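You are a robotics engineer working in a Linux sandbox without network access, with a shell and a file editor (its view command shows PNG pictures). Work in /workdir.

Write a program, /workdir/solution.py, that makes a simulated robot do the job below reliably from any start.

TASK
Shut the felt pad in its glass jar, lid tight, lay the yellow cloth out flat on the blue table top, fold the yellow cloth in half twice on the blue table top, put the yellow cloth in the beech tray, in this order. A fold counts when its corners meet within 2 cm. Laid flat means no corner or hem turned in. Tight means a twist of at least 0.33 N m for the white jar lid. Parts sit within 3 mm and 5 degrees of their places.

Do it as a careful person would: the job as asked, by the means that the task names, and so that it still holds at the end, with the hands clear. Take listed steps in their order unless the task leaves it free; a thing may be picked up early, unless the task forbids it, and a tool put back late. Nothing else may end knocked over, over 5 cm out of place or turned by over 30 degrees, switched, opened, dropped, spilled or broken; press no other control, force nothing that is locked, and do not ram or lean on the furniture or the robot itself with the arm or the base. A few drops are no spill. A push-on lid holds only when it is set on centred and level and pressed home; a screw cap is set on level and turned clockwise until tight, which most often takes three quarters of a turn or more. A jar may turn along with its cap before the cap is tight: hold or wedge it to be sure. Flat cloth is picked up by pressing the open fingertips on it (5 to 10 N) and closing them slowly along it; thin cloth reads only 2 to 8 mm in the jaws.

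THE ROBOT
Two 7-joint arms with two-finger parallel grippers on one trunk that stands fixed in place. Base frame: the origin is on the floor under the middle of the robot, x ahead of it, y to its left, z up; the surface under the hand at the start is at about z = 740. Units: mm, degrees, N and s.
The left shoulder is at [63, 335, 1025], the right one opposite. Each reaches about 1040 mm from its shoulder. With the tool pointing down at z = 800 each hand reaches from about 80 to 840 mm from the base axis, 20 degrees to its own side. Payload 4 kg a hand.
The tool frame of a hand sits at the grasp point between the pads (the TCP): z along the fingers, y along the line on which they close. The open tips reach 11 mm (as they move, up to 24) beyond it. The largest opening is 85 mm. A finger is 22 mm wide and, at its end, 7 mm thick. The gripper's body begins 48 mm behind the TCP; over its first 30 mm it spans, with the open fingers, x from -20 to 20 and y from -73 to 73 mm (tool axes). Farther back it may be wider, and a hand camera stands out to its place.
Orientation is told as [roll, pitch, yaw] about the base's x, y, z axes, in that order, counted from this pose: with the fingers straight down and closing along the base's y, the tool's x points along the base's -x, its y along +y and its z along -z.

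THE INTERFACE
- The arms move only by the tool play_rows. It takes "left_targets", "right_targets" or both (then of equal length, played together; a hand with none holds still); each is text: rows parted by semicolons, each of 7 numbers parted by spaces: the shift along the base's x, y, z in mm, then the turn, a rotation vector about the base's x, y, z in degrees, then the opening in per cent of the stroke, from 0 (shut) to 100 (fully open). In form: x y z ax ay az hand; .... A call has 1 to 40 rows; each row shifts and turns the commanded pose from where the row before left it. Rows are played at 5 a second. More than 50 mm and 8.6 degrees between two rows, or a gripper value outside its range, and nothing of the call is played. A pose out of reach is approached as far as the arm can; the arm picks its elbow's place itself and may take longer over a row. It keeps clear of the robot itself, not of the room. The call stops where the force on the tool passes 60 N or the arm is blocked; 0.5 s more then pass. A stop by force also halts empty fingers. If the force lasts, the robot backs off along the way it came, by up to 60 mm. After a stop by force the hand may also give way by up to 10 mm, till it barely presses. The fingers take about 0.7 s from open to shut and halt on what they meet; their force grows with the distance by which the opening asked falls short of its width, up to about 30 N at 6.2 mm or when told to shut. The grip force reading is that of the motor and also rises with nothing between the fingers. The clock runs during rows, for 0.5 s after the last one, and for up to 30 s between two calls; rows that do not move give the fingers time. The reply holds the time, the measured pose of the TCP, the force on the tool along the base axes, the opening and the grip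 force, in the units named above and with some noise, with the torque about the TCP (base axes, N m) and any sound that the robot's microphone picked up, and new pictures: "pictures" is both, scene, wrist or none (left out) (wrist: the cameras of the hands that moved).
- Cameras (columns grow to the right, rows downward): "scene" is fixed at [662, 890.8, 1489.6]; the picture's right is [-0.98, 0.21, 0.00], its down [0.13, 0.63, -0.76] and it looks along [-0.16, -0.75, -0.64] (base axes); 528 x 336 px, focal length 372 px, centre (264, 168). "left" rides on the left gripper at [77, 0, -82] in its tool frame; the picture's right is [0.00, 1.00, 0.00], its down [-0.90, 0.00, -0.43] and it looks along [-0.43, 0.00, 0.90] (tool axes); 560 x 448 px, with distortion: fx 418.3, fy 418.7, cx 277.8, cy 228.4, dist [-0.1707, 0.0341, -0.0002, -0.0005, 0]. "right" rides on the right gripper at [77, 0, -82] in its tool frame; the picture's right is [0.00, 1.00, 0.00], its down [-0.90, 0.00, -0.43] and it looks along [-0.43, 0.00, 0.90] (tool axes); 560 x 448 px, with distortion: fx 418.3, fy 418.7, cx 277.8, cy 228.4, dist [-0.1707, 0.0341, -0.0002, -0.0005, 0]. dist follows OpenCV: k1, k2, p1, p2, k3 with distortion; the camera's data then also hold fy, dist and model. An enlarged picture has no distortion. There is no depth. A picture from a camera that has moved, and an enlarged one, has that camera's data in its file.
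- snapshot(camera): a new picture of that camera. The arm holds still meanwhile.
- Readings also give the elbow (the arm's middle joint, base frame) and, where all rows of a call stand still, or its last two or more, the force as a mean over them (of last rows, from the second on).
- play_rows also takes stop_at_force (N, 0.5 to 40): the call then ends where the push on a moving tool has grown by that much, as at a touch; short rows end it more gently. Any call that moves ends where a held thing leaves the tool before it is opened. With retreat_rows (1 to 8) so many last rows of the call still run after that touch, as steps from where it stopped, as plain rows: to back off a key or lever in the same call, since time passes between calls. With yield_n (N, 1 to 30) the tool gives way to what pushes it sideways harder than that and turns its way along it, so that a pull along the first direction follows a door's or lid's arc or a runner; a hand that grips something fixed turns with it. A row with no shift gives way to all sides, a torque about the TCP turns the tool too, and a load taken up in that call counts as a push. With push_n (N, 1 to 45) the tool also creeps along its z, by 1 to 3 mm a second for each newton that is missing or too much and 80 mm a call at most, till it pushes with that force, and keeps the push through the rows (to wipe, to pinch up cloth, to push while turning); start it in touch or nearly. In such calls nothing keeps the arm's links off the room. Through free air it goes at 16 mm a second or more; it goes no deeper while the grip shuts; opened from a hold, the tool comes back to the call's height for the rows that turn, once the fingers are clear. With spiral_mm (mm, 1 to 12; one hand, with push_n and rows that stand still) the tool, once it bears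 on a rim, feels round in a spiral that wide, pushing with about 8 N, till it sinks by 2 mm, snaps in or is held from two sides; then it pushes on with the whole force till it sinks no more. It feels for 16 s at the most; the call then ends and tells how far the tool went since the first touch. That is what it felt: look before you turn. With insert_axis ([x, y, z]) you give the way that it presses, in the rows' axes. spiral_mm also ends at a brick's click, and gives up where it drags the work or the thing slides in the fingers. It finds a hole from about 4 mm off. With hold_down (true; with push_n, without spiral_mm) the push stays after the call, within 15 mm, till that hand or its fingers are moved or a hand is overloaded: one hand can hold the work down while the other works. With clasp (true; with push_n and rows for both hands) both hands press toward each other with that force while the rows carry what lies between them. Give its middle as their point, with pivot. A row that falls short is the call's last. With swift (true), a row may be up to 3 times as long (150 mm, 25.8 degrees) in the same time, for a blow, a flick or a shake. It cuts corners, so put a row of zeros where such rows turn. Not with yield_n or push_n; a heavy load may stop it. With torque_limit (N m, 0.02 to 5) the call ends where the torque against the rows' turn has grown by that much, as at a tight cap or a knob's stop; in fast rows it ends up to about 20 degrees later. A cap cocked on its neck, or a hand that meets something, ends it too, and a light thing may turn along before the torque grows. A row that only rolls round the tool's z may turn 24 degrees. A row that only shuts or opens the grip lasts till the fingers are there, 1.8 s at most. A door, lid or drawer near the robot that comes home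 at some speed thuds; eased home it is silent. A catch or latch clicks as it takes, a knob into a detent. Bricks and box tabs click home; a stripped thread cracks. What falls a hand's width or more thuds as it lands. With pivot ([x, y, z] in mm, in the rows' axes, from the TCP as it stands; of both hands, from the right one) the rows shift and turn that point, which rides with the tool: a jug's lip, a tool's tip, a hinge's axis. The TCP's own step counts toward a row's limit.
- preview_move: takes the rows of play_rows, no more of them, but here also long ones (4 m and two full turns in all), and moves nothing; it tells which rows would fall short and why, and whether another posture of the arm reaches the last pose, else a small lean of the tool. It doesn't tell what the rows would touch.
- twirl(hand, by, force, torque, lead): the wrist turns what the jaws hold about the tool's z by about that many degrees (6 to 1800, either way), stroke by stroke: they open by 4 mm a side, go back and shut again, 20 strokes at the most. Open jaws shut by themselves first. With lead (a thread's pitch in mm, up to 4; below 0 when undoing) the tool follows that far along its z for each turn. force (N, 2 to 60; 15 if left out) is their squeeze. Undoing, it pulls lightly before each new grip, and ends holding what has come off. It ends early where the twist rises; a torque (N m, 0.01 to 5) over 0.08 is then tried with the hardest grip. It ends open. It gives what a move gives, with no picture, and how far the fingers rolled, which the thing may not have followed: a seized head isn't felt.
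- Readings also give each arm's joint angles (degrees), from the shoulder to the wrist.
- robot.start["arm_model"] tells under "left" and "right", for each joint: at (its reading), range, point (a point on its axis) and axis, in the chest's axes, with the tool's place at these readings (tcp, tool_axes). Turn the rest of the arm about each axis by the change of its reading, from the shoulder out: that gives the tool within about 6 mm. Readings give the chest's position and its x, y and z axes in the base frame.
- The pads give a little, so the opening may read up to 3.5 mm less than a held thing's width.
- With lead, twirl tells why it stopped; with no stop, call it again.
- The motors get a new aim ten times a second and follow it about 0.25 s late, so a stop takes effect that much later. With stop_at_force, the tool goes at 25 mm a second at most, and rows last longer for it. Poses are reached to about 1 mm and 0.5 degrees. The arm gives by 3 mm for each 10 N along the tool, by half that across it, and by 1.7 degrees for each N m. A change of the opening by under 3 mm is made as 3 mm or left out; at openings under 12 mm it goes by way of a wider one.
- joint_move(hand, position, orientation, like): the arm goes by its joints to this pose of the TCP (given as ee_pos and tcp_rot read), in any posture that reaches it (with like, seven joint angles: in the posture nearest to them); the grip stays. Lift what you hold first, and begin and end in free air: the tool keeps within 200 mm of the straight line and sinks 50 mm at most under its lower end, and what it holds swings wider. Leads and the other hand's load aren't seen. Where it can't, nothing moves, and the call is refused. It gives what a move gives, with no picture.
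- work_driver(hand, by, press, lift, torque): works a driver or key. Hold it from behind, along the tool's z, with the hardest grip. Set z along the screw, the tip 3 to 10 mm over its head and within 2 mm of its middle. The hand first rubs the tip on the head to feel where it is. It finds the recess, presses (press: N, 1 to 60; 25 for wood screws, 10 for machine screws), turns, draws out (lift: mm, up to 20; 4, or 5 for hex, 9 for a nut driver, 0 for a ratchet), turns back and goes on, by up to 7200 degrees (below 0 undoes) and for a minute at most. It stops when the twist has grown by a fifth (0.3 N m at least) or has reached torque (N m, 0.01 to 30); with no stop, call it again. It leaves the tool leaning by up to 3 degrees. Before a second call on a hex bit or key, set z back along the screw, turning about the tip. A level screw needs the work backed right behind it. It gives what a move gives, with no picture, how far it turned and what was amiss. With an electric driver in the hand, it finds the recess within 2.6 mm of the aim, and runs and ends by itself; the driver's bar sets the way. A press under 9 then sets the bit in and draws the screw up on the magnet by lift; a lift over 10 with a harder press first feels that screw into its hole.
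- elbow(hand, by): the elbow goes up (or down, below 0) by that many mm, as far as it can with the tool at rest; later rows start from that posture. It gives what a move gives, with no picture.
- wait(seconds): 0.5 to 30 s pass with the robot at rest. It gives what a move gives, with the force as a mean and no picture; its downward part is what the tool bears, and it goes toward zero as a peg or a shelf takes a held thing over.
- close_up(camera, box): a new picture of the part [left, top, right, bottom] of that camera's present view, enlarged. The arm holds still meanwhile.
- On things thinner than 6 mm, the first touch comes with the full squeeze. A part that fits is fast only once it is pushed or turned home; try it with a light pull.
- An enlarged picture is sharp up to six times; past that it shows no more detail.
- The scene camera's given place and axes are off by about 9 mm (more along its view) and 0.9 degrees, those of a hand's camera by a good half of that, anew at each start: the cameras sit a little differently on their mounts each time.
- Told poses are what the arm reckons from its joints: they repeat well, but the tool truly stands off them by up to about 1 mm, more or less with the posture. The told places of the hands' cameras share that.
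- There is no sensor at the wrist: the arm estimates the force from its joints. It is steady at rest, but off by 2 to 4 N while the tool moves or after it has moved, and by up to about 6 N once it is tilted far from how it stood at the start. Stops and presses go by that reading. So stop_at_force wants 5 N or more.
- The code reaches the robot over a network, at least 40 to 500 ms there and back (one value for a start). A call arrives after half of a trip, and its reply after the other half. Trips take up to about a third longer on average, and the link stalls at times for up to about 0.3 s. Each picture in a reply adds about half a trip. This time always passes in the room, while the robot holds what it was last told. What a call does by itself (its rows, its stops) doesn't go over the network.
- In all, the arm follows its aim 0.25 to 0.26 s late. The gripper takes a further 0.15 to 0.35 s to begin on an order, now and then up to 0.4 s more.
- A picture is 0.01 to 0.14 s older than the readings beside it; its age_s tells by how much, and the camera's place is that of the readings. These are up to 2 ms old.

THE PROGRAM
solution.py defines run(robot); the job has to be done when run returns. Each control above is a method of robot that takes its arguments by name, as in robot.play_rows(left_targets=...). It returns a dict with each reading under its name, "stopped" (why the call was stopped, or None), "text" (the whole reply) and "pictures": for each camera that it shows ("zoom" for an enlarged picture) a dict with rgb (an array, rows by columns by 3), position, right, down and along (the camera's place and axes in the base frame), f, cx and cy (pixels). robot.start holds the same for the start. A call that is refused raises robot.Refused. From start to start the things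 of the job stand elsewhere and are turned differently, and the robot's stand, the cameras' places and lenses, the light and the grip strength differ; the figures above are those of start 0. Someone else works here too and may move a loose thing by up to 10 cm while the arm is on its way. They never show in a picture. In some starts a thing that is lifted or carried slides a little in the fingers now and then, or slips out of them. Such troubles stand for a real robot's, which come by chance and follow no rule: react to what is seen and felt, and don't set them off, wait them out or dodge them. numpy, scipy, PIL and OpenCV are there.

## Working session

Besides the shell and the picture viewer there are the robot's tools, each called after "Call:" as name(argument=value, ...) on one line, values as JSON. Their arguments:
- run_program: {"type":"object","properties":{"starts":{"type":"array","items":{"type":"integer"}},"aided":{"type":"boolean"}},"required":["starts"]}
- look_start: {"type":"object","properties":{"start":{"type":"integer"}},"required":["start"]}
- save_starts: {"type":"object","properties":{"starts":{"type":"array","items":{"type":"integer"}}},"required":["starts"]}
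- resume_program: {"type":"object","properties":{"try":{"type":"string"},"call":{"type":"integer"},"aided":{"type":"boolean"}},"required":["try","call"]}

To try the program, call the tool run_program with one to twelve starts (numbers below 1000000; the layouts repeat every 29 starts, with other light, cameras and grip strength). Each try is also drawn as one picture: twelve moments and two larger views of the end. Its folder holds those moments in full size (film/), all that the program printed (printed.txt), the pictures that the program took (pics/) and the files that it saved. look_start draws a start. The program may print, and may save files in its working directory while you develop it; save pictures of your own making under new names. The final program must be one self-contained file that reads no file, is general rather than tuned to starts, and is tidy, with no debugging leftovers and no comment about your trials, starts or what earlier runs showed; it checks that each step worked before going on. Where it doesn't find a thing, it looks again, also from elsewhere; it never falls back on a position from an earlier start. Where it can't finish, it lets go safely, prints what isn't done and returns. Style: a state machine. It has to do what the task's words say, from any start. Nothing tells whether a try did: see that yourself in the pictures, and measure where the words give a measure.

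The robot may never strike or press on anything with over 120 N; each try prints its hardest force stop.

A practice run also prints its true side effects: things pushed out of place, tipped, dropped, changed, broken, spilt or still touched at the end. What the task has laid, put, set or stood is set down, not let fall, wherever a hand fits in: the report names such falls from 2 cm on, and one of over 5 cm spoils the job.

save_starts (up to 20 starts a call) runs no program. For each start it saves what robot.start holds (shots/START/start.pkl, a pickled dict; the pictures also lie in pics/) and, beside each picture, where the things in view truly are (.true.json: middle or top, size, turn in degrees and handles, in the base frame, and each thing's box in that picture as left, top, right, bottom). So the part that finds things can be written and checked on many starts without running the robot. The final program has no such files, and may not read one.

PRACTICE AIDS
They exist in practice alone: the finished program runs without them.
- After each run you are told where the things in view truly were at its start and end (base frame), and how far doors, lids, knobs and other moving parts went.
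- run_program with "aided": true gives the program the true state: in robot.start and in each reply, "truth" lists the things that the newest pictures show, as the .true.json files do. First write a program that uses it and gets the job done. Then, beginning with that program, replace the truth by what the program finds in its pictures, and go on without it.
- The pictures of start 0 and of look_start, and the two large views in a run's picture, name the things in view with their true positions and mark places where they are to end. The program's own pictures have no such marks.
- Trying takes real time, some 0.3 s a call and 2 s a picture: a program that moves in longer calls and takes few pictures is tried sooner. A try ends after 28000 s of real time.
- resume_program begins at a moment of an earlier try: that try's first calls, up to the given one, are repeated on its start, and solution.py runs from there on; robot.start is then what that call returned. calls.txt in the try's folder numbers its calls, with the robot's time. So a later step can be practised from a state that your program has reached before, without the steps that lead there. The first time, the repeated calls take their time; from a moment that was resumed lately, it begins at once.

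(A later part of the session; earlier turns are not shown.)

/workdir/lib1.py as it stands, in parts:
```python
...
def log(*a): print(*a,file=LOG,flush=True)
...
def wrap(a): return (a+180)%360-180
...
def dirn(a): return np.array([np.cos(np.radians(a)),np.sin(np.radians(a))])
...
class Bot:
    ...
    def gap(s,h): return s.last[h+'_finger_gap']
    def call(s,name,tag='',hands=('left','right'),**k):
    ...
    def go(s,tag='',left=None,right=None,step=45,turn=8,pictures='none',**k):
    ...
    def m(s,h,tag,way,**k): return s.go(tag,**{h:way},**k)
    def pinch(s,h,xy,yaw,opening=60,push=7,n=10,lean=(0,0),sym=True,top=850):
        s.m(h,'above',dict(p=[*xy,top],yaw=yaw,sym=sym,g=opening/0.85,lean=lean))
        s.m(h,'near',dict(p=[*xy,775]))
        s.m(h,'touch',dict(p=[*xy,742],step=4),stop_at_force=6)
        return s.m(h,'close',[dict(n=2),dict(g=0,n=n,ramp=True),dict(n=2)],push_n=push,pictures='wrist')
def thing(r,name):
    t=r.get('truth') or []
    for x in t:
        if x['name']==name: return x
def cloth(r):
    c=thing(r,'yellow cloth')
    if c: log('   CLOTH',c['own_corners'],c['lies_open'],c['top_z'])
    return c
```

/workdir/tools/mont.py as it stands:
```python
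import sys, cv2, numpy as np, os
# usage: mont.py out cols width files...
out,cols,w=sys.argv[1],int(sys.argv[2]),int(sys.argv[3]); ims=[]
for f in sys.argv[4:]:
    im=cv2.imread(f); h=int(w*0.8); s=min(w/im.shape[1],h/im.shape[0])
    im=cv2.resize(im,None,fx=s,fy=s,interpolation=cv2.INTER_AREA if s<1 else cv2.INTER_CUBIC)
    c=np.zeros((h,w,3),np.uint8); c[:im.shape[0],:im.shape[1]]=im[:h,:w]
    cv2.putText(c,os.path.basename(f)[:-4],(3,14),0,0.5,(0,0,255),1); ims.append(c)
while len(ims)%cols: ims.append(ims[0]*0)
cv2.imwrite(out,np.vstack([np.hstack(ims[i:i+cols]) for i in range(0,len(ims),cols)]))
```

```bash
cd /workdir; for s in 0 17; do tail -n +9 runs/008_start$s/log.txt | cut -c1-140 | sed 's/ q \[.*//; s/real.*clock//' | grep -v "felt pad.*" ; done | tail -n +8; grep "felt pad" runs/008_start0/log.txt | head -4; python3 tools/mont.py out/m.png 6 300 $(ls runs/008_start0/pics/*.png | grep -v /000 | tail -n +5)
```

```text
[7] play_rows lower (17 rows)  21.9 stopped=stopped in row 8 (left hand): the force on the tool changed by as much as was ask
     l [453.2, 190.8, 823.2] [0.0, 0.0, 179.9] F[1.5, 0.6, 0.9] M[-0.03, 0.15, 0.14] gap 32.6 g 17.1
   T glass jar [453.0, 191.0, 770.0] -68.0 0 [740.0, 800.0]
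   T white jar lid [563.0, 424.0, 747.0] -176.0 0 [740.0, 754.0]
[8] play_rows open (6 rows)  25.0 stopped=None
     l [453.4, 190.8, 902.6] [0.0, 0.0, 179.9] F[1.7, 2.3, 0.1] M[-0.39, 0.06, -0.03] gap 43.2 g 0.0
   T glass jar [453.0, 191.0, 770.0] -68.0 0 [740.0, 800.0]
   T white jar lid [563.0, 424.0, 747.0] -176.0 0 [740.0, 754.0]
[9] play_rows lid (18 rows)  29.6 stopped=None
     l [561.8, 424.6, 761.7] [0.0, -0.2, -80.2] F[1.9, 0.8, 1.0] M[-0.25, 0.2, 0.04] gap 81.3 g 0.0
[10] play_rows grip (6 rows)  32.4 stopped=None
     l [561.9, 424.6, 761.9] [0.0, -0.2, -80.2] F[1.8, 0.9, 0.9] M[-0.26, 0.18, 0.06] gap 58.2 g 29.6
[11] play_rows carry (12 rows)  35.8 stopped=None
     l [453.2, 191.0, 834.0] [0.0, 0.0, -80.1] F[2.2, 3.1, -1.1] M[-0.5, 0.22, 0.1] gap 58.2 g 30.2
   T glass jar [453.0, 191.0, 770.0] -68.0 0 [740.0, 800.0]
   T white jar lid [454.0, 190.0, 819.0] -176.0 0 [812.0, 826.0]
[12] play_rows lower (12 rows)  37.9 stopped=stopped in row 6 (left hand): the force on the tool changed by as much as was as
     l [453.1, 191.2, 822.0] [0.0, 0.0, -80.1] F[2.2, 0.7, -0.3] M[-0.11, 0.32, 0.17] gap 58.2 g 30.3
   T glass jar [453.0, 191.0, 770.0] -68.0 0 [740.0, 800.0]
   T white jar lid [454.0, 190.0, 807.0] -176.0 0 [800.0, 814.0]
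[13] play_rows turn (11 rows)  41.1 stopped=None
     l [453.5, 191.0, 819.9] [-0.6, 0.4, -159.9] F[-2.2, 2.5, 16.8] M[0.11, 0.24, 0.25] gap 58.2 g 29.7
   T glass jar [456.0, 193.0, 770.0] -138.0 0 [740.0, 800.0]
   T white jar lid [453.0, 190.0, 805.0] 104.0 5 [795.0, 816.0]
[14] play_rows turn (11 rows)  44.3 stopped=None
     l [457.0, 191.5, 819.5] [-0.9, -0.4, 120.4] F[0.8, 4.1, 12.7] M[-0.2, -0.3, 0.2] gap 58.2 g 30.2
   T glass jar [460.0, 190.0, 770.0] 147.0 0 [740.0, 800.0]
   T white jar lid [457.0, 192.0, 805.0] 25.0 7 [794.0, 816.0]
[15] play_rows turn (11 rows)  47.5 stopped=None
     l [458.6, 189.4, 819.9] [-0.3, -1.9, 40.4] F[4.8, 1.8, 16.9] M[-0.54, -0.21, 0.11] gap 58.2 g 29.8
   T glass jar [457.0, 186.0, 770.0] 75.0 0 [740.0, 800.0]
   T white jar lid [460.0, 190.0, 806.0] -55.0 6 [795.0, 816.0]
[16] play_rows back (43 rows)  58.9 stopped=None
     l [453.6, 190.8, 810.8] [3.3, 1.2, -79.8] F[0.1, 0.5, 0.3] M[-0.18, -0.07, 0.04] gap 58.2 g 29.8
[17] play_rows back (43 rows)  60.4 stopped=None
     l [453.6, 190.8, 810.8] [3.3, 1.2, -79.8] F[0.1, 0.5, 0.2] M[-0.17, -0.06, 0.02] gap 58.2 g 29.4
   T glass jar [456.0, 186.0, 771.0] 75.0 2 [740.0, 802.0]
   T white jar lid [455.0, 186.0, 801.0] -49.0 2 [793.0, 809.0]
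[18] play_rows turn (12 rows)  63.7 stopped=None
     l [461.6, 186.3, 803.0] [0.6, 4.1, -160.1] F[4.0, -2.5, 31.7] M[-0.43, 0.38, 0.2] gap 57.6 g 28.0
   T glass jar [457.0, 184.0, 770.0] 70.0 0 [740.0, 800.0]
   T white jar lid [457.0, 184.0, 799.0] -132.0 0 [792.0, 806.0]
[19] play_rows turn (11 rows)  67.2 stopped=stopped in row 11 (left hand): the held thing left the tool; the commanded pose i
     l [459.7, 185.0, 795.0] [-4.5, 2.0, 122.3] F[1.6, 0.6, 2.2] M[-0.35, 0.36, -0.01] gap 57.6 g 28.4
   T glass jar [458.0, 189.0, 771.0] 59.0 1 [740.0, 801.0]
   T white jar lid [457.0, 189.0, 799.0] 148.0 1 [791.0, 807.0]
[20] play_rows move (13 rows)  70.8 stopped=None
     l [739.8, 449.6, 824.0] [-0.4, 0.0, 122.2] F[1.9, 1.4, -1.4] M[-0.3, 0.22, 0.15] gap 57.6 g 29.9
   T glass jar [736.0, 454.0, 800.0] 59.0 3 [767.0, 832.0]
   T white jar lid [738.0, 454.0, 828.0] 148.0 3 [819.0, 837.0]
[21] play_rows down (10 rows)  73.8 stopped=None
     l [740.6, 449.9, 795.6] [-0.5, 0.1, 122.2] F[2.8, 1.2, 0.2] M[-0.33, 0.32, 0.16] gap 57.6 g 29.9
[22] play_rows open (7 rows)  76.7 stopped=None
     l [740.0, 449.5, 893.4] [-0.1, -0.2, 122.2] F[1.9, 0.9, -1.9] M[-0.12, 0.21, 0.1] gap 85.1 g 0.1
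   T glass jar [735.0, 454.0, 770.0] 59.0 0 [740.0, 800.0]
   T white jar lid [735.0, 454.0, 799.0] 149.0 0 [792.0, 806.0]
     l [583.5, 205.6, 779.0] [-0.1, -0.1, 180.0] F[-0.1, -0.3, 0.5] M[-0.05, 0.12, -0.05] gap 51.3 g 0.0
[5] play_rows grip (5 rows)  14.7 stopped=None
     l [583.5, 205.6, 779.4] [0.0, 0.0, 180.0] F[-0.5, -0.5, 0.7] M[-0.03, 0.07, -0.04] gap 33.2 g 15.0
[6] play_rows carry (8 rows)  17.1 stopped=None
     l [546.4, 284.9, 845.2] [-0.1, 0.0, 180.0] F[0.2, -0.6, 1.7] M[-0.01, -0.05, 0.07] gap 33.2 g 15.0
   T glass jar [546.0, 285.0, 770.0] 61.0 0 [740.0, 800.0]
   T white jar lid [523.0, 412.0, 747.0] 25.0 0 [740.0, 754.0]
[7] play_rows lower (17 rows)  19.5 stopped=stopped in row 8 (left hand): the force on the tool changed by as much as was ask
     l [546.3, 285.1, 823.5] [-0.1, -0.1, 180.0] F[-0.2, 1.8, 2.5] M[-0.32, 0.07, 0.05] gap 33.2 g 14.7
   T glass jar [546.0, 285.0, 770.0] 61.0 0 [740.0, 800.0]
   T white jar lid [523.0, 412.0, 747.0] 25.0 0 [740.0, 754.0]
[8] play_rows open (6 rows)  21.9 stopped=None
     l [546.2, 284.5, 903.3] [0.0, 0.1, 180.0] F[-0.2, 0.7, 0.3] M[-0.17, 0.09, -0.04] gap 42.4 g 0.2
   T glass jar [546.0, 285.0, 770.0] 61.0 0 [740.0, 800.0]
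   T white jar lid [523.0, 412.0, 747.0] 25.0 0 [740.0, 754.0]
[9] play_rows lid (18 rows)  26.2 stopped=None
     l [522.4, 412.2, 762.7] [0.0, -0.2, -80.0] F[-0.1, 1.0, -0.2] M[-0.11, 0.02, -0.03] gap 81.3 g 0.2
[10] play_rows grip (6 rows)  28.8 stopped=None
     l [522.6, 412.1, 763.0] [0.0, -0.2, -80.0] F[0.2, 1.2, 0.0] M[-0.16, 0.05, -0.04] gap 57.5 g 25.7
[11] play_rows carry (9 rows)  31.4 stopped=None
     l [545.5, 284.3, 832.9] [0.0, -0.2, -80.0] F[0.8, 0.9, 0.7] M[-0.21, 0.24, 0.01] gap 57.5 g 26.0
   T glass jar [546.0, 285.0, 770.0] 61.0 0 [740.0, 800.0]
   T white jar lid [545.0, 285.0, 817.0] 25.0 0 [810.0, 824.0]
[12] play_rows lower (11 rows)  33.7 stopped=stopped in row 8 (left hand): the force on the tool changed by as much as was as
     l [545.8, 285.3, 816.2] [0.0, -0.1, -80.0] F[-0.3, -0.4, 1.2] M[0.1, 0.03, 0.12] gap 57.5 g 25.5
   T glass jar [546.0, 286.0, 770.0] 61.0 0 [740.0, 800.0]
   T white jar lid [546.0, 286.0, 800.0] 25.0 0 [793.0, 807.0]
[13] play_rows turn (12 rows)  36.9 stopped=None
     l [547.1, 284.9, 815.3] [0.1, 0.2, -160.0] F[-2.4, 0.0, 12.6] M[0.02, 0.16, 0.07] gap 57.5 g 25.5
   T glass jar [547.0, 285.0, 770.0] 57.0 0 [740.0, 800.0]
   T white jar lid [547.0, 285.0, 799.0] -55.0 0 [792.0, 806.0]
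[14] play_rows turn (11 rows)  39.8 stopped=None
     l [548.5, 284.8, 814.5] [-0.2, 0.2, 120.0] F[-0.1, 0.5, 14.3] M[-0.06, 0.22, 0.11] gap 57.5 g 25.4
   T glass jar [549.0, 285.0, 770.0] 54.0 0 [740.0, 800.0]
   T white jar lid [549.0, 285.0, 798.0] -135.0 0 [791.0, 806.0]
[15] play_rows turn (11 rows)  42.8 stopped=None
     l [548.9, 284.1, 813.7] [-0.5, -0.9, 40.1] F[3.1, -2.0, 13.8] M[0.09, 0.32, 0.08] gap 57.5 g 25.4
   T glass jar [549.0, 284.0, 770.0] 51.0 0 [740.0, 800.0]
   T white jar lid [549.0, 284.0, 798.0] 145.0 0 [790.0, 805.0]
[16] play_rows back (43 rows)  53.6 stopped=None
     l [546.1, 285.3, 805.7] [1.7, 0.6, -80.1] F[-1.2, 0.9, 4.1] M[-0.24, -0.15, -0.07] gap 58.3 g 25.8
[17] play_rows back (43 rows)  54.8 stopped=None
     l [546.1, 285.3, 805.7] [1.7, 0.6, -80.1] F[-1.0, 0.7, 4.1] M[-0.2, -0.12, -0.08] gap 58.3 g 25.6
   T glass jar [547.0, 283.0, 770.0] 52.0 0 [740.0, 800.0]
   T white jar lid [547.0, 283.0, 798.0] 145.0 0 [791.0, 805.0]
[18] play_rows turn (12 rows)  58.0 stopped=None
     l [551.2, 284.5, 795.7] [0.0, 2.2, -160.1] F[-4.4, -1.0, 31.0] M[-0.01, 0.03, 0.01] gap 57.2 g 24.1
   T glass jar [549.0, 284.0, 770.0] 48.0 0 [740.0, 800.0]
   T white jar lid [549.0, 284.0, 797.0] 70.0 0 [790.0, 804.0]
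[19] play_rows turn (11 rows)  60.6 stopped=stopped in row 8 (left hand): the held thing left the tool; the commanded pose is
     l [552.5, 283.6, 783.3] [-2.2, 2.1, 151.7] F[-0.2, 0.5, 1.5] M[-0.06, 0.05, 0.01] gap 58.1 g 25.0
   T glass jar [551.0, 285.0, 770.0] 39.0 0 [740.0, 800.0]
   T white jar lid [551.0, 284.0, 797.0] 25.0 0 [789.0, 804.0]
[20] play_rows move (10 rows)  63.5 stopped=None
     l [740.3, 450.2, 825.0] [0.1, 0.2, 151.8] F[-0.7, -0.5, -0.7] M[-0.02, -0.09, 0.09] gap 58.1 g 25.2
   T glass jar [738.0, 451.0, 812.0] 39.0 3 [780.0, 843.0]
   T white jar lid [739.0, 451.0, 838.0] 26.0 3 [830.0, 847.0]
[21] play_rows down (10 rows)  66.2 stopped=None
     l [740.2, 450.1, 794.9] [0.1, 0.2, 151.9] F[0.5, -0.3, 0.4] M[0.0, 0.08, 0.09] gap 58.1 g 25.4
[22] play_rows open (7 rows)  68.7 stopped=None
     l [739.9, 448.9, 895.3] [0.1, 0.3, 151.8] F[1.2, 0.7, -0.9] M[-0.2, 0.21, 0.08] gap 85.3 g 0.0
   T glass jar [735.0, 453.0, 770.0] 43.0 0 [740.0, 800.0]
   T white jar lid [735.0, 453.0, 796.0] 30.0 0 [789.0, 803.0]
   T felt pad [454.0, 190.0, 818.0] -8.0 1 [806.0, 830.0]
   T felt pad [454.0, 190.0, 796.0] -8.0 1 [784.0, 808.0]
   T felt pad [454.0, 190.0, 758.0] -9.0 0 [746.0, 770.0]
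   T felt pad [454.0, 190.0, 758.0] -9.0 0 [746.0, 770.0]
```

View /workdir/out/m.png

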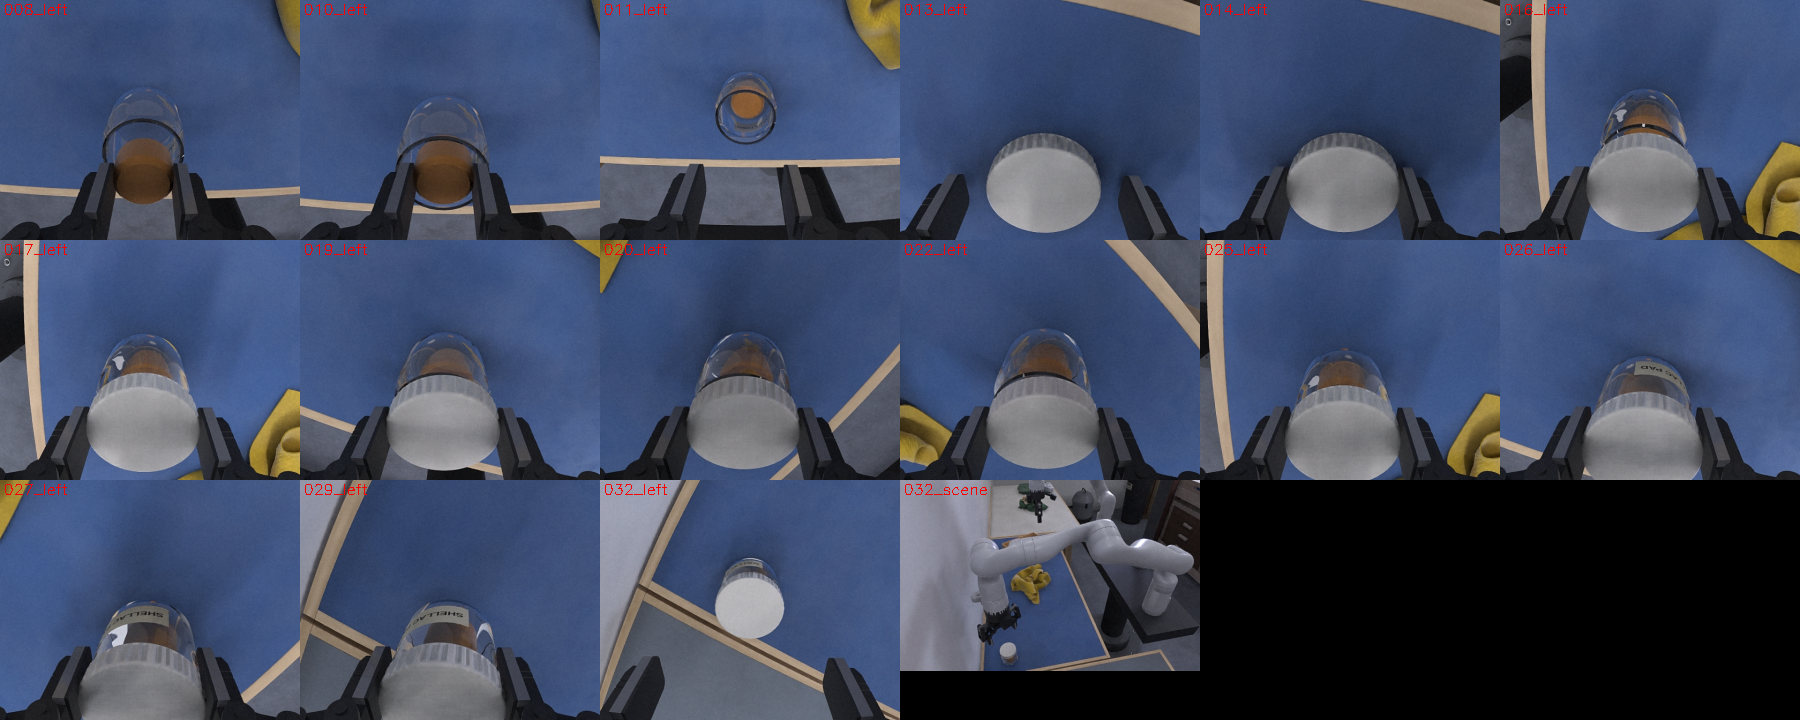

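```bash
cd /workdir; cat > exp.py <<'E'
def show(r):
    j,l=thing(r,'glass jar'),thing(r,'white jar lid')
    if j and l: log('   T jar',j['centre'],j['yaw'],j['tilt'],'lid',l['centre'],l['yaw'],l['tilt'],'rel',wrap(l['yaw']-j['yaw']))
def run(robot):
    b=Bot(robot); h='left'
    J=np.array([735,453])
    b.m(h,'over',[dict(p=[*J,850],g=45,yaw=-60)])
    b.m(h,'touch',[dict(p=[*J,815],step=3)],stop_at_force=6)
    r=b.m(h,'press',[dict(n=5)],push_n=45,hold_down=True,pictures='wrist'); show(r)
    for i in range(9):
        r=b.m(h,'turn',[dict(dyaw=-20,n=5)],push_n=45,hold_down=True,pictures='wrist'); show(r)
    r=b.m(h,'up',[dict(d=[0,0,40])],pictures='wrist'); show(r)
    for i in range(2):
        r=b.m(h,'free',[dict(dyaw=-20,n=5)])
    for i in range(2):
        r=b.m(h,'free',[dict(dyaw=20,n=5)])
    b.call('close_up',camera='scene',box=[170,220,300,330])
E
cat lib1.py exp.py > solution.py; cat > tools/lg.sh <<'E'
#!/bin/bash
cut -c1-${W:-150} runs/$1/log.txt | sed 's/ q \[.*//; s/real.*clock//; s/ stopped=None//; s/play_rows //; s/the force on the tool changed.*/FORCE/' | awk '/^\[/{printf "\n%s", $0; next} {sub(/^ +/," "); printf "%s", $0}'; echo
E
chmod +x tools/lg.sh
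```

```text
(no output)
```

Call:
resume_program(try="008_start17", call=22, aided=true)

```text
start 17: the program ran to its end; ended at 105 s after 18 calls; force stops 0; side effects: pad lid is still touched; picture: runs/009_start17/film.png
truly, at the start (base frame, mm): glass jar middle [546.0, 285.0, 770.0], turned 61.0 degrees; felt pad middle [584.0, 205.0, 752.0], turned -140.0 degrees; white jar lid middle [523.0, 412.0, 747.0], turned 25.0 degrees; yellow cloth middle [585.0, 68.0, 762.0], its own corners [[578.0, 81.0, 741.0], [504.0, 5.0, 741.0], [662.0, 23.0, 741.0], [656.0, 194.0, 741.0]], 22% lying open; blue table top top [650.0, 10.0, 740.0], turned 90.0 degrees; cloth tray top [622.0, -207.0, 746.0], turned -78.0 degrees; beech tray middle [622.0, -207.0, 757.0], turned -78.0 degrees
truly, at the end (base frame, mm): glass jar middle [775.0, 444.0, 770.0], turned -99.0 degrees; white jar lid middle [775.0, 444.0, 796.0], turned -124.0 degrees; yellow cloth middle [585.0, 68.0, 762.0], its own corners [[578.0, 81.0, 741.0], [504.0, 5.0, 741.0], [662.0, 23.0, 741.0], [656.0, 194.0, 741.0]], 22% lying open; blue table top top [650.0, 10.0, 740.0], turned 90.0 degrees; cloth tray top [622.0, -207.0, 746.0], turned -78.0 degrees; beech tray middle [622.0, -207.0, 757.0], turned -78.0 degrees
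```

```bash
cd /workdir; tools/lg.sh 009_start17; python3 tools/mont.py out/m.png 3 560 $(ls runs/009_start17/pics/*zoom.png | tail -1) runs/006_start14/pics/015_scene.png shots/12/pics/000_scene.png
```

```text
[1] over (21 rows)  73.7 l [736.1, 453.9, 848.7] [0.0, -0.8, -59.9] F[-0.1, 0.9, 0.6] M[-0.2, -0.08, 0.0] gap 38.9 g 0.1
[2] touch (12 rows)  76.7 stopped=stopped in row 11 (left hand): FORCE l [734.6, 452.9, 826.4] [0.0, -0.8, -60.0] F[-0.4, -0.1, 2.6] M[-0.11, 0.19, 0.05] gap 38.9 g 0.0
[3] press (5 rows)  79.0 l [737.8, 453.7, 823.0] [0.4, -0.5, -60.0] F[-9.1, 0.5, 32.9] M[-0.45, 0.56, 0.05] gap 50.8 g 11.6 T jar [736.0, 453.0, 770.0] 43.0 0 lid [736.0, 453.0, 796.0] 30.0 0 rel -13.0
[4] turn (5 rows)  81.4 l [740.0, 453.4, 825.6] [0.9, -0.4, -79.7] F[-8.1, -1.6, 44.5] M[-0.17, 0.97, 0.19] gap 39.2 g 14.2 T jar [739.0, 454.0, 770.0] 36.0 0 lid [739.0, 454.0, 796.0] 11.0 0 rel -25.0
[5] turn (5 rows)  83.7 l [742.8, 456.5, 800.7] [1.9, 0.6, -99.7] F[4.2, 3.3, 19.5] M[0.02, -0.03, 0.04] gap 88.0 g 6.8 T jar [745.0, 457.0, 770.0] 17.0 0 lid [745.0, 457.0, 796.0] -8.0 0 rel -25.0
[6] turn (5 rows)  85.7 l [742.5, 459.6, 786.2] [1.6, 1.7, -119.5] F[-7.8, 5.8, 35.9] M[-0.56, -0.4, 0.12] gap 88.0 g 0.0 T jar [753.0, 457.0, 770.0] 0.0 0 lid [753.0, 457.0, 796.0] -25.0 0 rel -25.0
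[7] turn (5 rows)  87.9 stopped=stopped in row 5 (left hand): the arm was blocked; the commanded pose is now the measured one l [750.7, 461.1, 786.0] [2.0, 2.9, -139.3] F[-4.6, -0.2, 9.0] M[-0.17, -0.14, -0.09] gap 87.5 g 0.1 | stops so far: 1 T jar [762.0, 451.0, 770.0] -19.0 0 lid [762.0, 451.0, 796.0] -44.0 0 rel -25.0
[8] turn (5 rows)  89.7 l [761.0, 461.8, 783.4] [1.8, 4.6, -158.3] F[-3.0, -0.6, 34.5] M[-0.76, -0.13, 0.3] gap 88.0 g 0.0 | stops so far: 1 T jar [766.0, 451.0, 770.0] -31.0 0 lid [766.0, 451.0, 796.0] -56.0 0 rel -25.0
[9] turn (5 rows)  91.9 stopped=stopped in row 5 (left hand): the arm was blocked; the commanded pose is now the measured one l [767.2, 463.4, 786.0] [-0.1, 5.9, -178.3] F[-5.1, 0.5, 11.9] M[-0.22, -0.1, -0.09] gap 87.2 g 0.1 | stops so far: 2 T jar [769.0, 445.0, 770.0] -50.0 0 lid [769.0, 445.0, 796.0] -75.0 0 rel -25.0
[10] turn (5 rows)  93.7 l [778.1, 464.6, 782.3] [-2.4, 6.7, 162.3] F[0.9, 0.2, 34.2] M[-0.37, 0.2, 0.22] gap 86.1 g 0.1 | stops so far: 2 T jar [773.0, 443.0, 770.0] -68.0 0 lid [773.0, 443.0, 796.0] -93.0 0 rel -25.0
[11] turn (5 rows)  96.0 stopped=stopped in row 5 (left hand): the arm was blocked; the commanded pose is now the measured on l [783.9, 459.8, 788.3] [-3.8, 6.1, 142.4] F[-2.9, 0.8, 8.5] M[-0.1, 0.14, 0.04] gap 82.9 g 0.0 | stops so far: 3 T jar [771.0, 439.0, 770.0] -88.0 0 lid [771.0, 439.0, 796.0] -112.0 0 rel -24.0
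[12] turn (5 rows)  96.9 stopped=stopped in row 1 (left hand): the held thing left the tool; the commanded pose is now the me l [785.0, 459.3, 792.8] [-3.5, 6.1, 142.4] F[-1.5, -1.8, 6.9] M[0.05, 0.14, 0.01] gap 55.9 g 3.1 | stops so far: 3 T jar [778.0, 446.0, 770.0] -88.0 0 lid [778.0, 446.0, 796.0] -112.0 0 rel -24.0
[13] up (1 rows)  97.9 stopped=stopped in row 1 (left hand): the held thing left the tool; the commanded pose is now the meas l [783.7, 458.9, 826.8] [-3.4, 5.9, 142.4] F[-0.1, -0.2, 0.2] M[-0.08, -0.06, -0.04] gap 41.3 g 0.9 | stops so far: 3 T jar [778.0, 447.0, 770.0] -87.0 0 lid [778.0, 447.0, 796.0] -112.0 0 rel -25.0
[14] free (5 rows)  99.7 l [783.8, 458.8, 829.4] [-4.9, 4.3, 122.3] F[-0.6, -2.0, 3.2] M[-0.13, 0.0, 0.02] gap 38.3 g 1.5 | stops so far: 3
[15] free (5 rows)  101.3 l [783.3, 458.8, 828.9] [-6.2, 2.4, 102.4] F[-1.7, -1.5, 4.5] M[-0.17, 0.08, 0.03] gap 38.3 g 1.0 | stops so far: 3
[16] free (5 rows)  103.1 l [783.1, 460.8, 828.6] [-5.0, 4.3, 122.2] F[-0.8, 2.7, 3.5] M[-0.17, 0.03, -0.09] gap 38.3 g 0.3 | stops so far: 3
[17] free (5 rows)  104.8 l [783.0, 460.3, 828.4] [-3.5, 5.7, 142.4] F[-2.2, 1.6, 3.3] M[-0.17, 0.01, -0.14] gap 38.3 g 0.5 | stops so far: 3
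[18] close_up   None | 3.05 times; it has an f, cx and cy of its own
```

View /workdir/out/m.png

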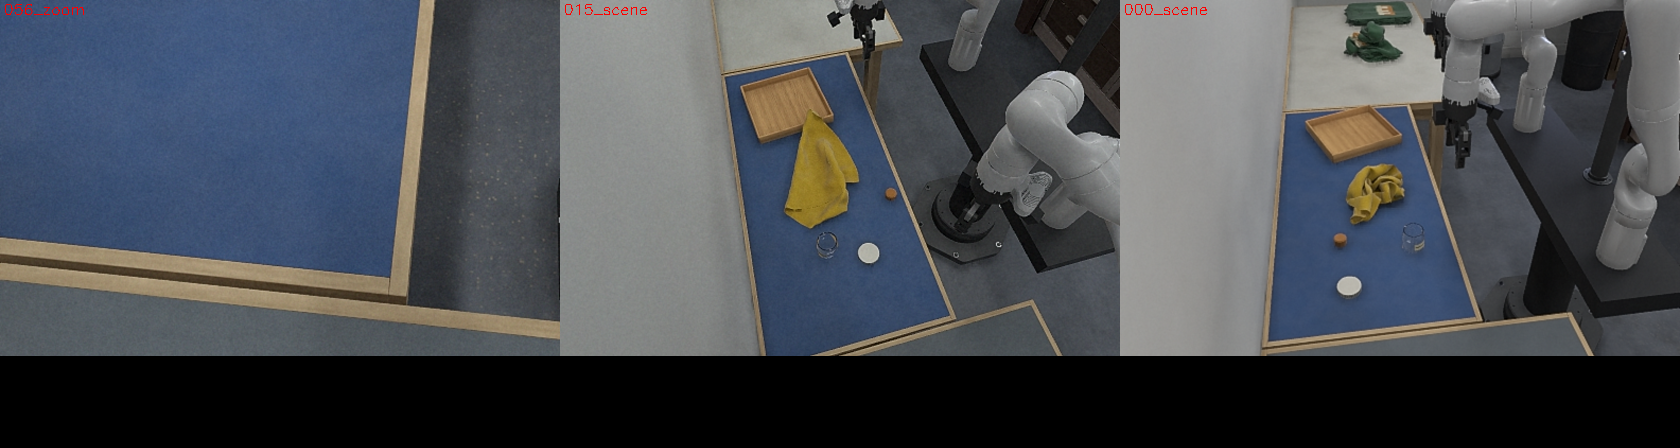

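```bash
cd /workdir; cat > exp.py <<'E'
def run(robot):
    b=Bot(robot)
    b.call('joint_move',hand='left',position=[520,400,1020],orientation=[0,0,180],like=[0,35,0,70,0,75,0])
    b.m('right','pose',dict(p=[520,-200,900],yaw=180,g=70))
    b.m('left','pose',dict(p=[520,170,1000],yaw=-90,lean=(0,-65)),pictures='wrist')
    b.m('right','pose',dict(p=[520,-200,900],yaw=-90,g=70))
    b.call('snapshot',camera='left')
    b.m('right','pose',dict(p=[520,-200,900],yaw=-90,g=0,n=6))
    b.call('snapshot',camera='left')
E
cat lib1.py exp.py > solution.py
```

```text
(no output)
```

Call:
run_program(starts=[2])

```text
start 2: the program ran to its end; ended at 23 s after 7 calls; force stops 0; side effects: none; picture: runs/010_start2/film.png
truly, at the start (base frame, mm): glass jar middle [612.0, 187.0, 770.0], turned -160.0 degrees; felt pad middle [550.0, 278.0, 752.0], turned -2.0 degrees; white jar lid middle [770.0, 248.0, 747.0], turned 6.0 degrees; yellow cloth middle [717.0, 25.0, 761.0], its own corners [[686.0, 22.0, 741.0], [735.0, -98.0, 766.0], [781.0, -11.0, 741.0], [741.0, 164.0, 741.0]], 25% lying open; blue table top top [700.0, -90.0, 740.0], turned 90.0 degrees; cloth tray top [753.0, -402.0, 746.0], turned -69.0 degrees; beech tray middle [753.0, -402.0, 757.0], turned -69.0 degrees
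truly, at the end (base frame, mm): glass jar middle [612.0, 187.0, 770.0], turned -160.0 degrees; felt pad middle [550.0, 278.0, 752.0], turned -2.0 degrees; white jar lid middle [770.0, 248.0, 747.0], turned 6.0 degrees; yellow cloth middle [717.0, 25.0, 761.0], its own corners [[686.0, 22.0, 741.0], [735.0, -98.0, 766.0], [781.0, -11.0, 741.0], [741.0, 164.0, 741.0]], 25% lying open; blue table top top [700.0, -90.0, 740.0], turned 90.0 degrees; cloth tray top [753.0, -402.0, 746.0], turned -69.0 degrees; beech tray middle [753.0, -402.0, 757.0], turned -69.0 degrees
```

```bash
cd /workdir; tools/lg.sh 010_start2; cat > tools/side.py <<'E'
import json,cv2,numpy as np,glob
out=[]
for f in sorted(glob.glob('runs/010_start2/pics/*_left.png'))[1:]:
    c=json.load(open(f[:-3]+'json')); im=cv2.imread(f)
    X,Z=np.meshgrid(520+np.arange(-140,140,.5),900+np.arange(300,-50,-.5))
    P=np.stack([X,X*0-200,Z],-1)-c['position']
    x,y,z=[P@np.array(c[k]) for k in('right','down','along')]; x/=z;y/=z; r=x*x+y*y; s=1+c['dist'][0]*r+c['dist'][1]*r*r
    o=cv2.remap(im,(c['cx']+c['f']*x*s).astype('f4'),(c['cy']+c['fy']*y*s).astype('f4'),cv2.INTER_CUBIC)
    o=(255*(o/255.)**0.6).astype('u1')
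    for k in range(-50,301,50): cv2.line(o,(0,(300-k)*2),(560,(300-k)*2),(0,0,255),1); cv2.putText(o,str(k),(0,(300-k)*2),0,.5,(0,0,255))
    for k in range(-100,101,50): cv2.line(o,((k+140)*2,0),((k+140)*2,700),(0,255,0),1)
    out.append(o)
cv2.imwrite('out/m.png',np.hstack(out))
E
python3 tools/side.py
```

```text
[1] joint_move   7.9 l [520.0, 400.1, 1020.3] [0.2, -0.1, 179.7] F[-1.7, -0.8, -0.7] M[0.0, -0.26, 0.07] gap 85.0 g 0.2 r [485.2, -245.2, 1053.4] [0.0, -0.1, 0.0] F[0.1, -0.6, 0.4] M[0.1, -0.02, 0.0] gap 85.0 g 0.0
[2] pose (25 rows)  13.4 r [519.4, -200.7, 900.4] [0.1, -0.1, -180.0] F[-1.8, -0.7, -0.2] M[0.06, -0.1, 0.01] gap 59.1 g 0.0
[3] pose (16 rows)  17.2 l [520.0, 169.7, 998.8] [-1.1, -64.8, -88.9] F[-0.6, -3.2, -2.0] M[-0.19, -0.29, 0.03] gap 85.0 g 0.0
[4] pose (13 rows)  20.4 r [520.2, -199.5, 899.2] [0.1, 0.0, -90.1] F[-2.3, -0.7, -0.5] M[0.15, -0.24, 0.0] gap 59.1 g 0.1
[5] snapshot   None
[6] pose (6 rows)  23.1 r [520.2, -199.4, 900.4] [0.1, 0.1, -90.2] F[-3.3, -0.3, -1.0] M[0.07, -0.44, 0.06] gap 0.0 g 20.7
[7] snapshot   None
```

View /workdir/out/m.png

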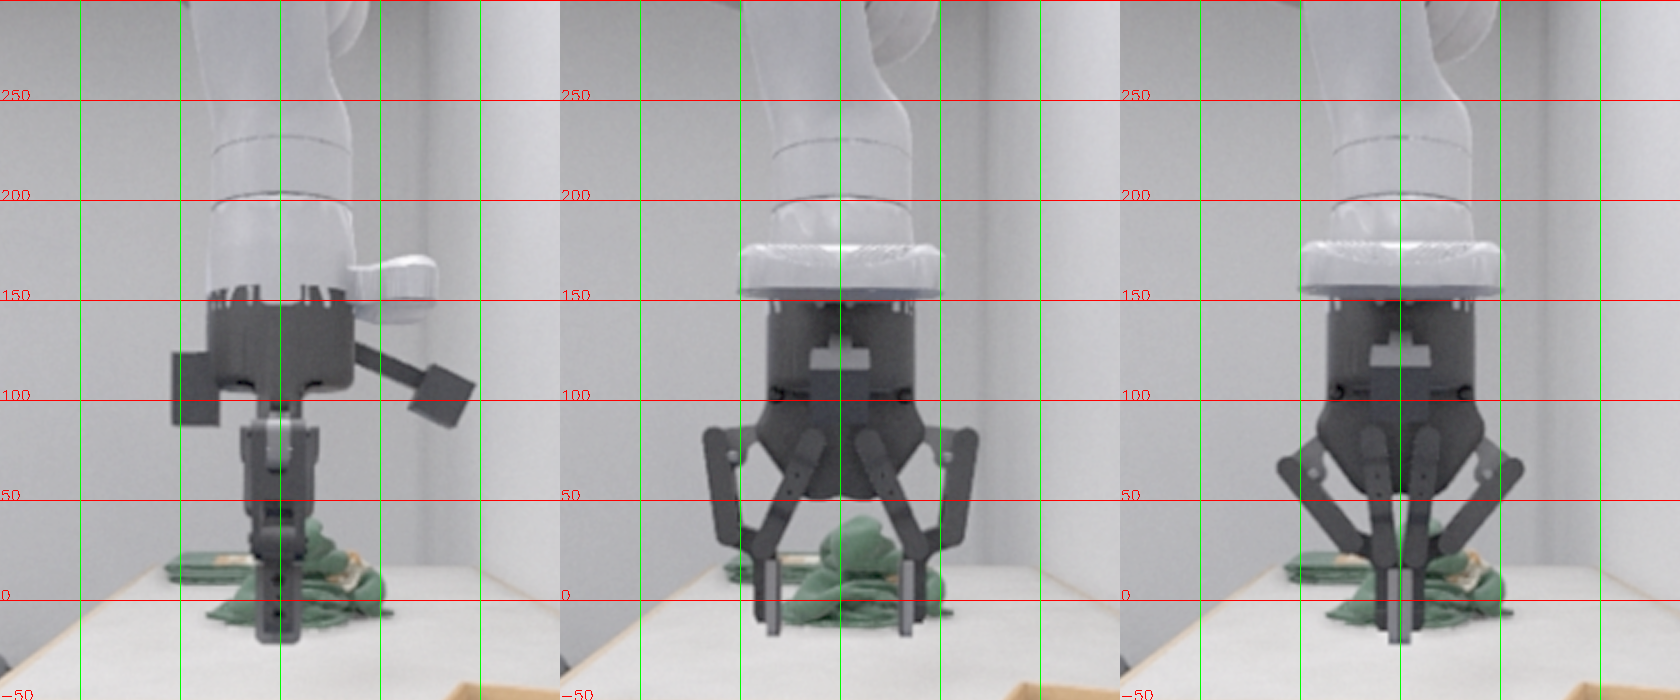

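```bash
cd /workdir; cat > exp.py <<'E'
def run(robot):
    b=Bot(robot)
    b.m('right','away',dict(p=[500,-200,1020]))
    b.call('joint_move',hand='left',position=[520,330,1020],orientation=[0,0,180],like=[0,35,0,70,0,75,0])
    for op in (50,60,70):
        r=b.m('left','look',dict(p=[700,150,900],yaw=180),pictures='wrist'); c=cloth(r)
        p=np.array(c['own_corners'][3][:2])
        b.pinch('left',p-[0,op/2+5],0,opening=op,n=8)
        r=b.m('left','lift',dict(d=[0,0,60]),pictures='wrist')
        if b.gap('left')>1: break
    b.m('left','off',dict(p=[720,170,900]))
    for op in (40,50,60):
        r=b.m('right','look',dict(p=[600,0,860],yaw=180),pictures='wrist'); c=cloth(r)
        p=np.array(c['own_corners'][2][:2])
        b.pinch('right',p+dirn(-50)*(op/2+5),-50+90,opening=op,n=8)
        r=b.m('right','lift',dict(d=[0,0,60]),pictures='wrist'); cloth(r)
        if b.gap('right')>1: break
    r=b.go('up',left=dict(p=[740,170,1130],lean='auto',n=16),right=dict(p=[740,-100,1130],lean='auto',n=16),pictures='scene'); cloth(r)
    r=b.go('up',left=[dict(p=[820,180,1100],lean='auto',n=8),dict(n=4)],right=[dict(p=[820,-110,1100],lean='auto',n=8),dict(n=4)],pictures='scene'); cloth(r)
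    r=b.go('lay',left=[dict(p=[800,180,1040],lean='auto',n=4),dict(p=[520,180,790],lean=(0,0),n=16)],right=[dict(p=[800,-110,1040],lean='auto',n=4),dict(p=[520,-110,790],lean=(0,0),n=16)],pictures='scene'); cloth(r)
    r=b.go('open',left=[dict(d=[0,0,-20]),dict(g=60,n=5),dict(d=[0,0,100]),dict(p=[550,400,1000])],right=[dict(d=[0,0,-20]),dict(g=60,n=5),dict(d=[0,0,100]),dict(p=[700,0,1050],lean='auto',yaw=180)],pictures='both'); cloth(r)
E
cat lib1.py exp.py > solution.py
```

```text
(no output)
```

Call:
resume_program(try="005_start14", call=9, aided=true)

```text
start 14: the program ran to its end; ended at 116 s after 19 calls; force stops 0; side effects: none; picture: runs/011_start14/film.png
truly, at the start (base frame, mm): glass jar middle [724.0, 261.0, 770.0], turned 117.0 degrees; felt pad middle [502.0, 148.0, 752.0], turned -169.0 degrees; white jar lid middle [620.0, 305.0, 747.0], turned 122.0 degrees; yellow cloth middle [693.0, 32.0, 761.0], its own corners [[663.0, 40.0, 741.0], [612.0, -66.0, 741.0], [771.0, 5.0, 741.0], [724.0, 128.0, 741.0]], 26% lying open; blue table top top [700.0, 10.0, 740.0], turned 90.0 degrees; cloth tray top [737.0, -285.0, 746.0], turned -83.0 degrees; beech tray middle [737.0, -285.0, 757.0], turned -83.0 degrees
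truly, at the end (base frame, mm): glass jar middle [724.0, 261.0, 770.0], turned 117.0 degrees; felt pad middle [484.0, 149.0, 752.0], turned -176.0 degrees; white jar lid middle [620.0, 305.0, 747.0], turned 122.0 degrees; yellow cloth middle [631.0, 79.0, 744.0], its own corners [[808.0, 170.0, 743.0], [776.0, -49.0, 741.0], [461.0, -65.0, 741.0], [511.0, 177.0, 741.0]], 74% lying open; blue table top top [700.0, 10.0, 740.0], turned 90.0 degrees; cloth tray top [737.0, -285.0, 746.0], turned -83.0 degrees; short maple divider middle [415.0, 692.0, 769.0], turned -90.0 degrees; beech tray middle [737.0, -285.0, 757.0], turned -83.0 degrees; short maple divider middle [415.0, 722.0, 769.0], turned -90.0 degrees; short maple divider middle [415.0, 752.0, 769.0], turned -90.0 degrees
```

```bash
cd /workdir; tools/lg.sh 011_start14 | grep -v -E "above|near"; python3 tools/mont.py out/m.png 5 380 $(ls runs/011_start14/pics/*.png | tail -14)
```

```text
[1] away (4 rows)  44.6 r [501.4, -199.8, 1020.6] [0.2, 0.1, 180.0] F[-0.5, 1.3, -0.1] M[-0.38, -0.06, -0.08] gap 85.2 g 0.1
[2] joint_move   55.5 l [519.9, 329.9, 1020.1] [0.0, -0.2, -179.8] F[-0.5, -0.1, -0.7] M[-0.02, -0.18, -0.04] gap 85.2 g 0.1 r [501.5, -199.8, 1020.5] [0.2, 0.1, 180.0] F[-0.8, -0.1, -0.4] M[-0.09, -0.12, -0.06] gap 85.2 g 0.1
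[3] look (7 rows)  57.9 l [700.3, 149.8, 899.8] [-0.1, -0.2, 179.8] F[-1.1, 0.8, 0.4] M[-0.25, -0.13, 0.0] gap 85.2 g 0.1 CLOTH [[640.0, 116.0, 774.0], [663.0, -174.0, 810.0], [581.0, 79.0, 750.0], [704.0, 175.0, 741.0]] 0.45 810.0
[6] touch (9 rows)  63.6 stopped=stopped in row 6 (left hand): FORCE l [704.6, 144.7, 764.0] [0.1, 0.3, 179.8] F[-1.1, 0.7, 1.8] M[-0.17, -0.14, 0.0] gap 50.3 g 0.3
[7] close (12 rows)  71.6 l [705.6, 144.0, 766.9] [0.0, 0.6, 180.0] F[-1.1, -0.5, 6.3] M[-0.07, -0.07, -0.01] gap 2.4 g 39.6
[8] lift (2 rows)  73.2 l [703.4, 145.6, 821.1] [-0.1, 0.2, 180.0] F[0.0, -0.2, -1.6] M[0.03, 0.05, 0.04] gap 2.4 g 40.2
[9] off (2 rows)  75.0 l [720.1, 169.4, 900.3] [-0.1, 0.3, -180.0] F[-1.0, 0.5, 0.3] M[-0.06, -0.11, -0.06] gap 2.4 g 39.9
[10] look (7 rows)  78.1 r [599.4, -0.7, 861.8] [0.2, 0.1, -180.0] F[-0.3, -1.0, -1.1] M[0.37, -0.17, -0.04] gap 85.2 g 0.0 CLOTH [[657.0, 146.0, 874.0], [709.0, -99.0, 778.0], [519.0, 113.0, 741.0], [716.0, 172.0, 857.0]] 0.41 895.0
[13] touch (9 rows)  84.2 stopped=stopped in row 6 (right hand): FORCE r [536.2, 93.6, 764.8] [0.2, 0.1, -140.1] F[-0.6, -0.9, 0.5] M[0.12, 0.05, 0.01] gap 40.8 g 0.0
[14] close (12 rows)  94.0 r [537.7, 94.5, 766.2] [0.1, 0.3, -140.2] F[-0.9, -0.3, 7.0] M[-0.01, -0.34, -0.04] gap 4.1 g 7.2
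[15] lift (2 rows)  96.9 r [535.3, 93.4, 820.6] [-0.3, 0.0, -140.2] F[-0.6, 1.0, -1.6] M[-0.18, -0.01, -0.06] gap 1.5 g 40.2 CLOTH [[654.0, 153.0, 866.0], [678.0, -75.0, 779.0], [524.0, 102.0, 764.0], [716.0, 173.0, 857.0]] 0.37 895.0
[16] up (16 rows)  101.4 l [739.4, 163.1, 1132.6] [5.8, 19.4, -179.1] F[2.0, -7.3, -0.4] M[-0.55, 0.17, 0.19] gap 2.4 g 39.8 r [737.5, -90.6, 1128.3] [8.9, 22.4, -137.6] F[-2.2, 7.7, 1.0] M[0.2, -0.01, 0.35] gap 1.5 g 40.0 CLOTH [[792.0, 176.0, 834.0], [766.0, -66.0, 798.0], [748.0, -75.0, 1074.0], [751.0, 162.0, 1086.0]] 0.16 1127.0
[17] up (12 rows)  105.0 l [818.1, 167.0, 1100.9] [7.6, 29.2, -178.3] F[2.3, -16.1, 0.2] M[-1.08, 0.05, 0.23] gap 2.4 g 39.7 r [816.6, -97.9, 1101.4] [13.5, 29.5, -134.6] F[-4.0, 18.2, -2.7] M[0.42, -0.26, 0.57] gap 1.5 g 40.0 CLOTH [[888.0, 166.0, 803.0], [820.0, -75.0, 779.0], [831.0, -80.0, 1049.0], [848.0, 183.0, 1036.0]] 0.14 1098.0
[18] lay (20 rows)  110.2 l [526.0, 173.8, 792.3] [0.9, 1.4, 179.9] F[3.7, -35.2, -2.2] M[-0.72, -0.12, 0.99] gap 8.0 g 39.4 r [521.8, -102.4, 795.1] [-0.1, 1.5, -137.2] F[-4.7, 36.5, 0.4] M[0.99, -0.03, 0.46] gap 2.0 g 39.3 CLOTH [[806.0, 168.0, 743.0], [784.0, -50.0, 741.0], [505.0, -90.0, 743.0], [522.0, 173.0, 741.0]] 0.72 786.0
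[19] open (16 rows)  115.5 l [546.2, 427.4, 995.2] [-2.0, 0.1, 179.7] F[-1.7, -1.3, 0.2] M[0.07, -0.12, -0.02] gap 51.7 g 0.1 r [703.6, -28.5, 1044.4] [-5.8, 11.2, 177.2] F[-1.1, 0.3, -1.1] M[0.02, -0.3, -0.11] gap 51.2 g 0.1 CLOTH [[808.0, 170.0, 743.0], [776.0, -49.0, 741.0], [461.0, -65.0, 741.0], [511.0, 177.0, 741.0]] 0.74 777.0
```

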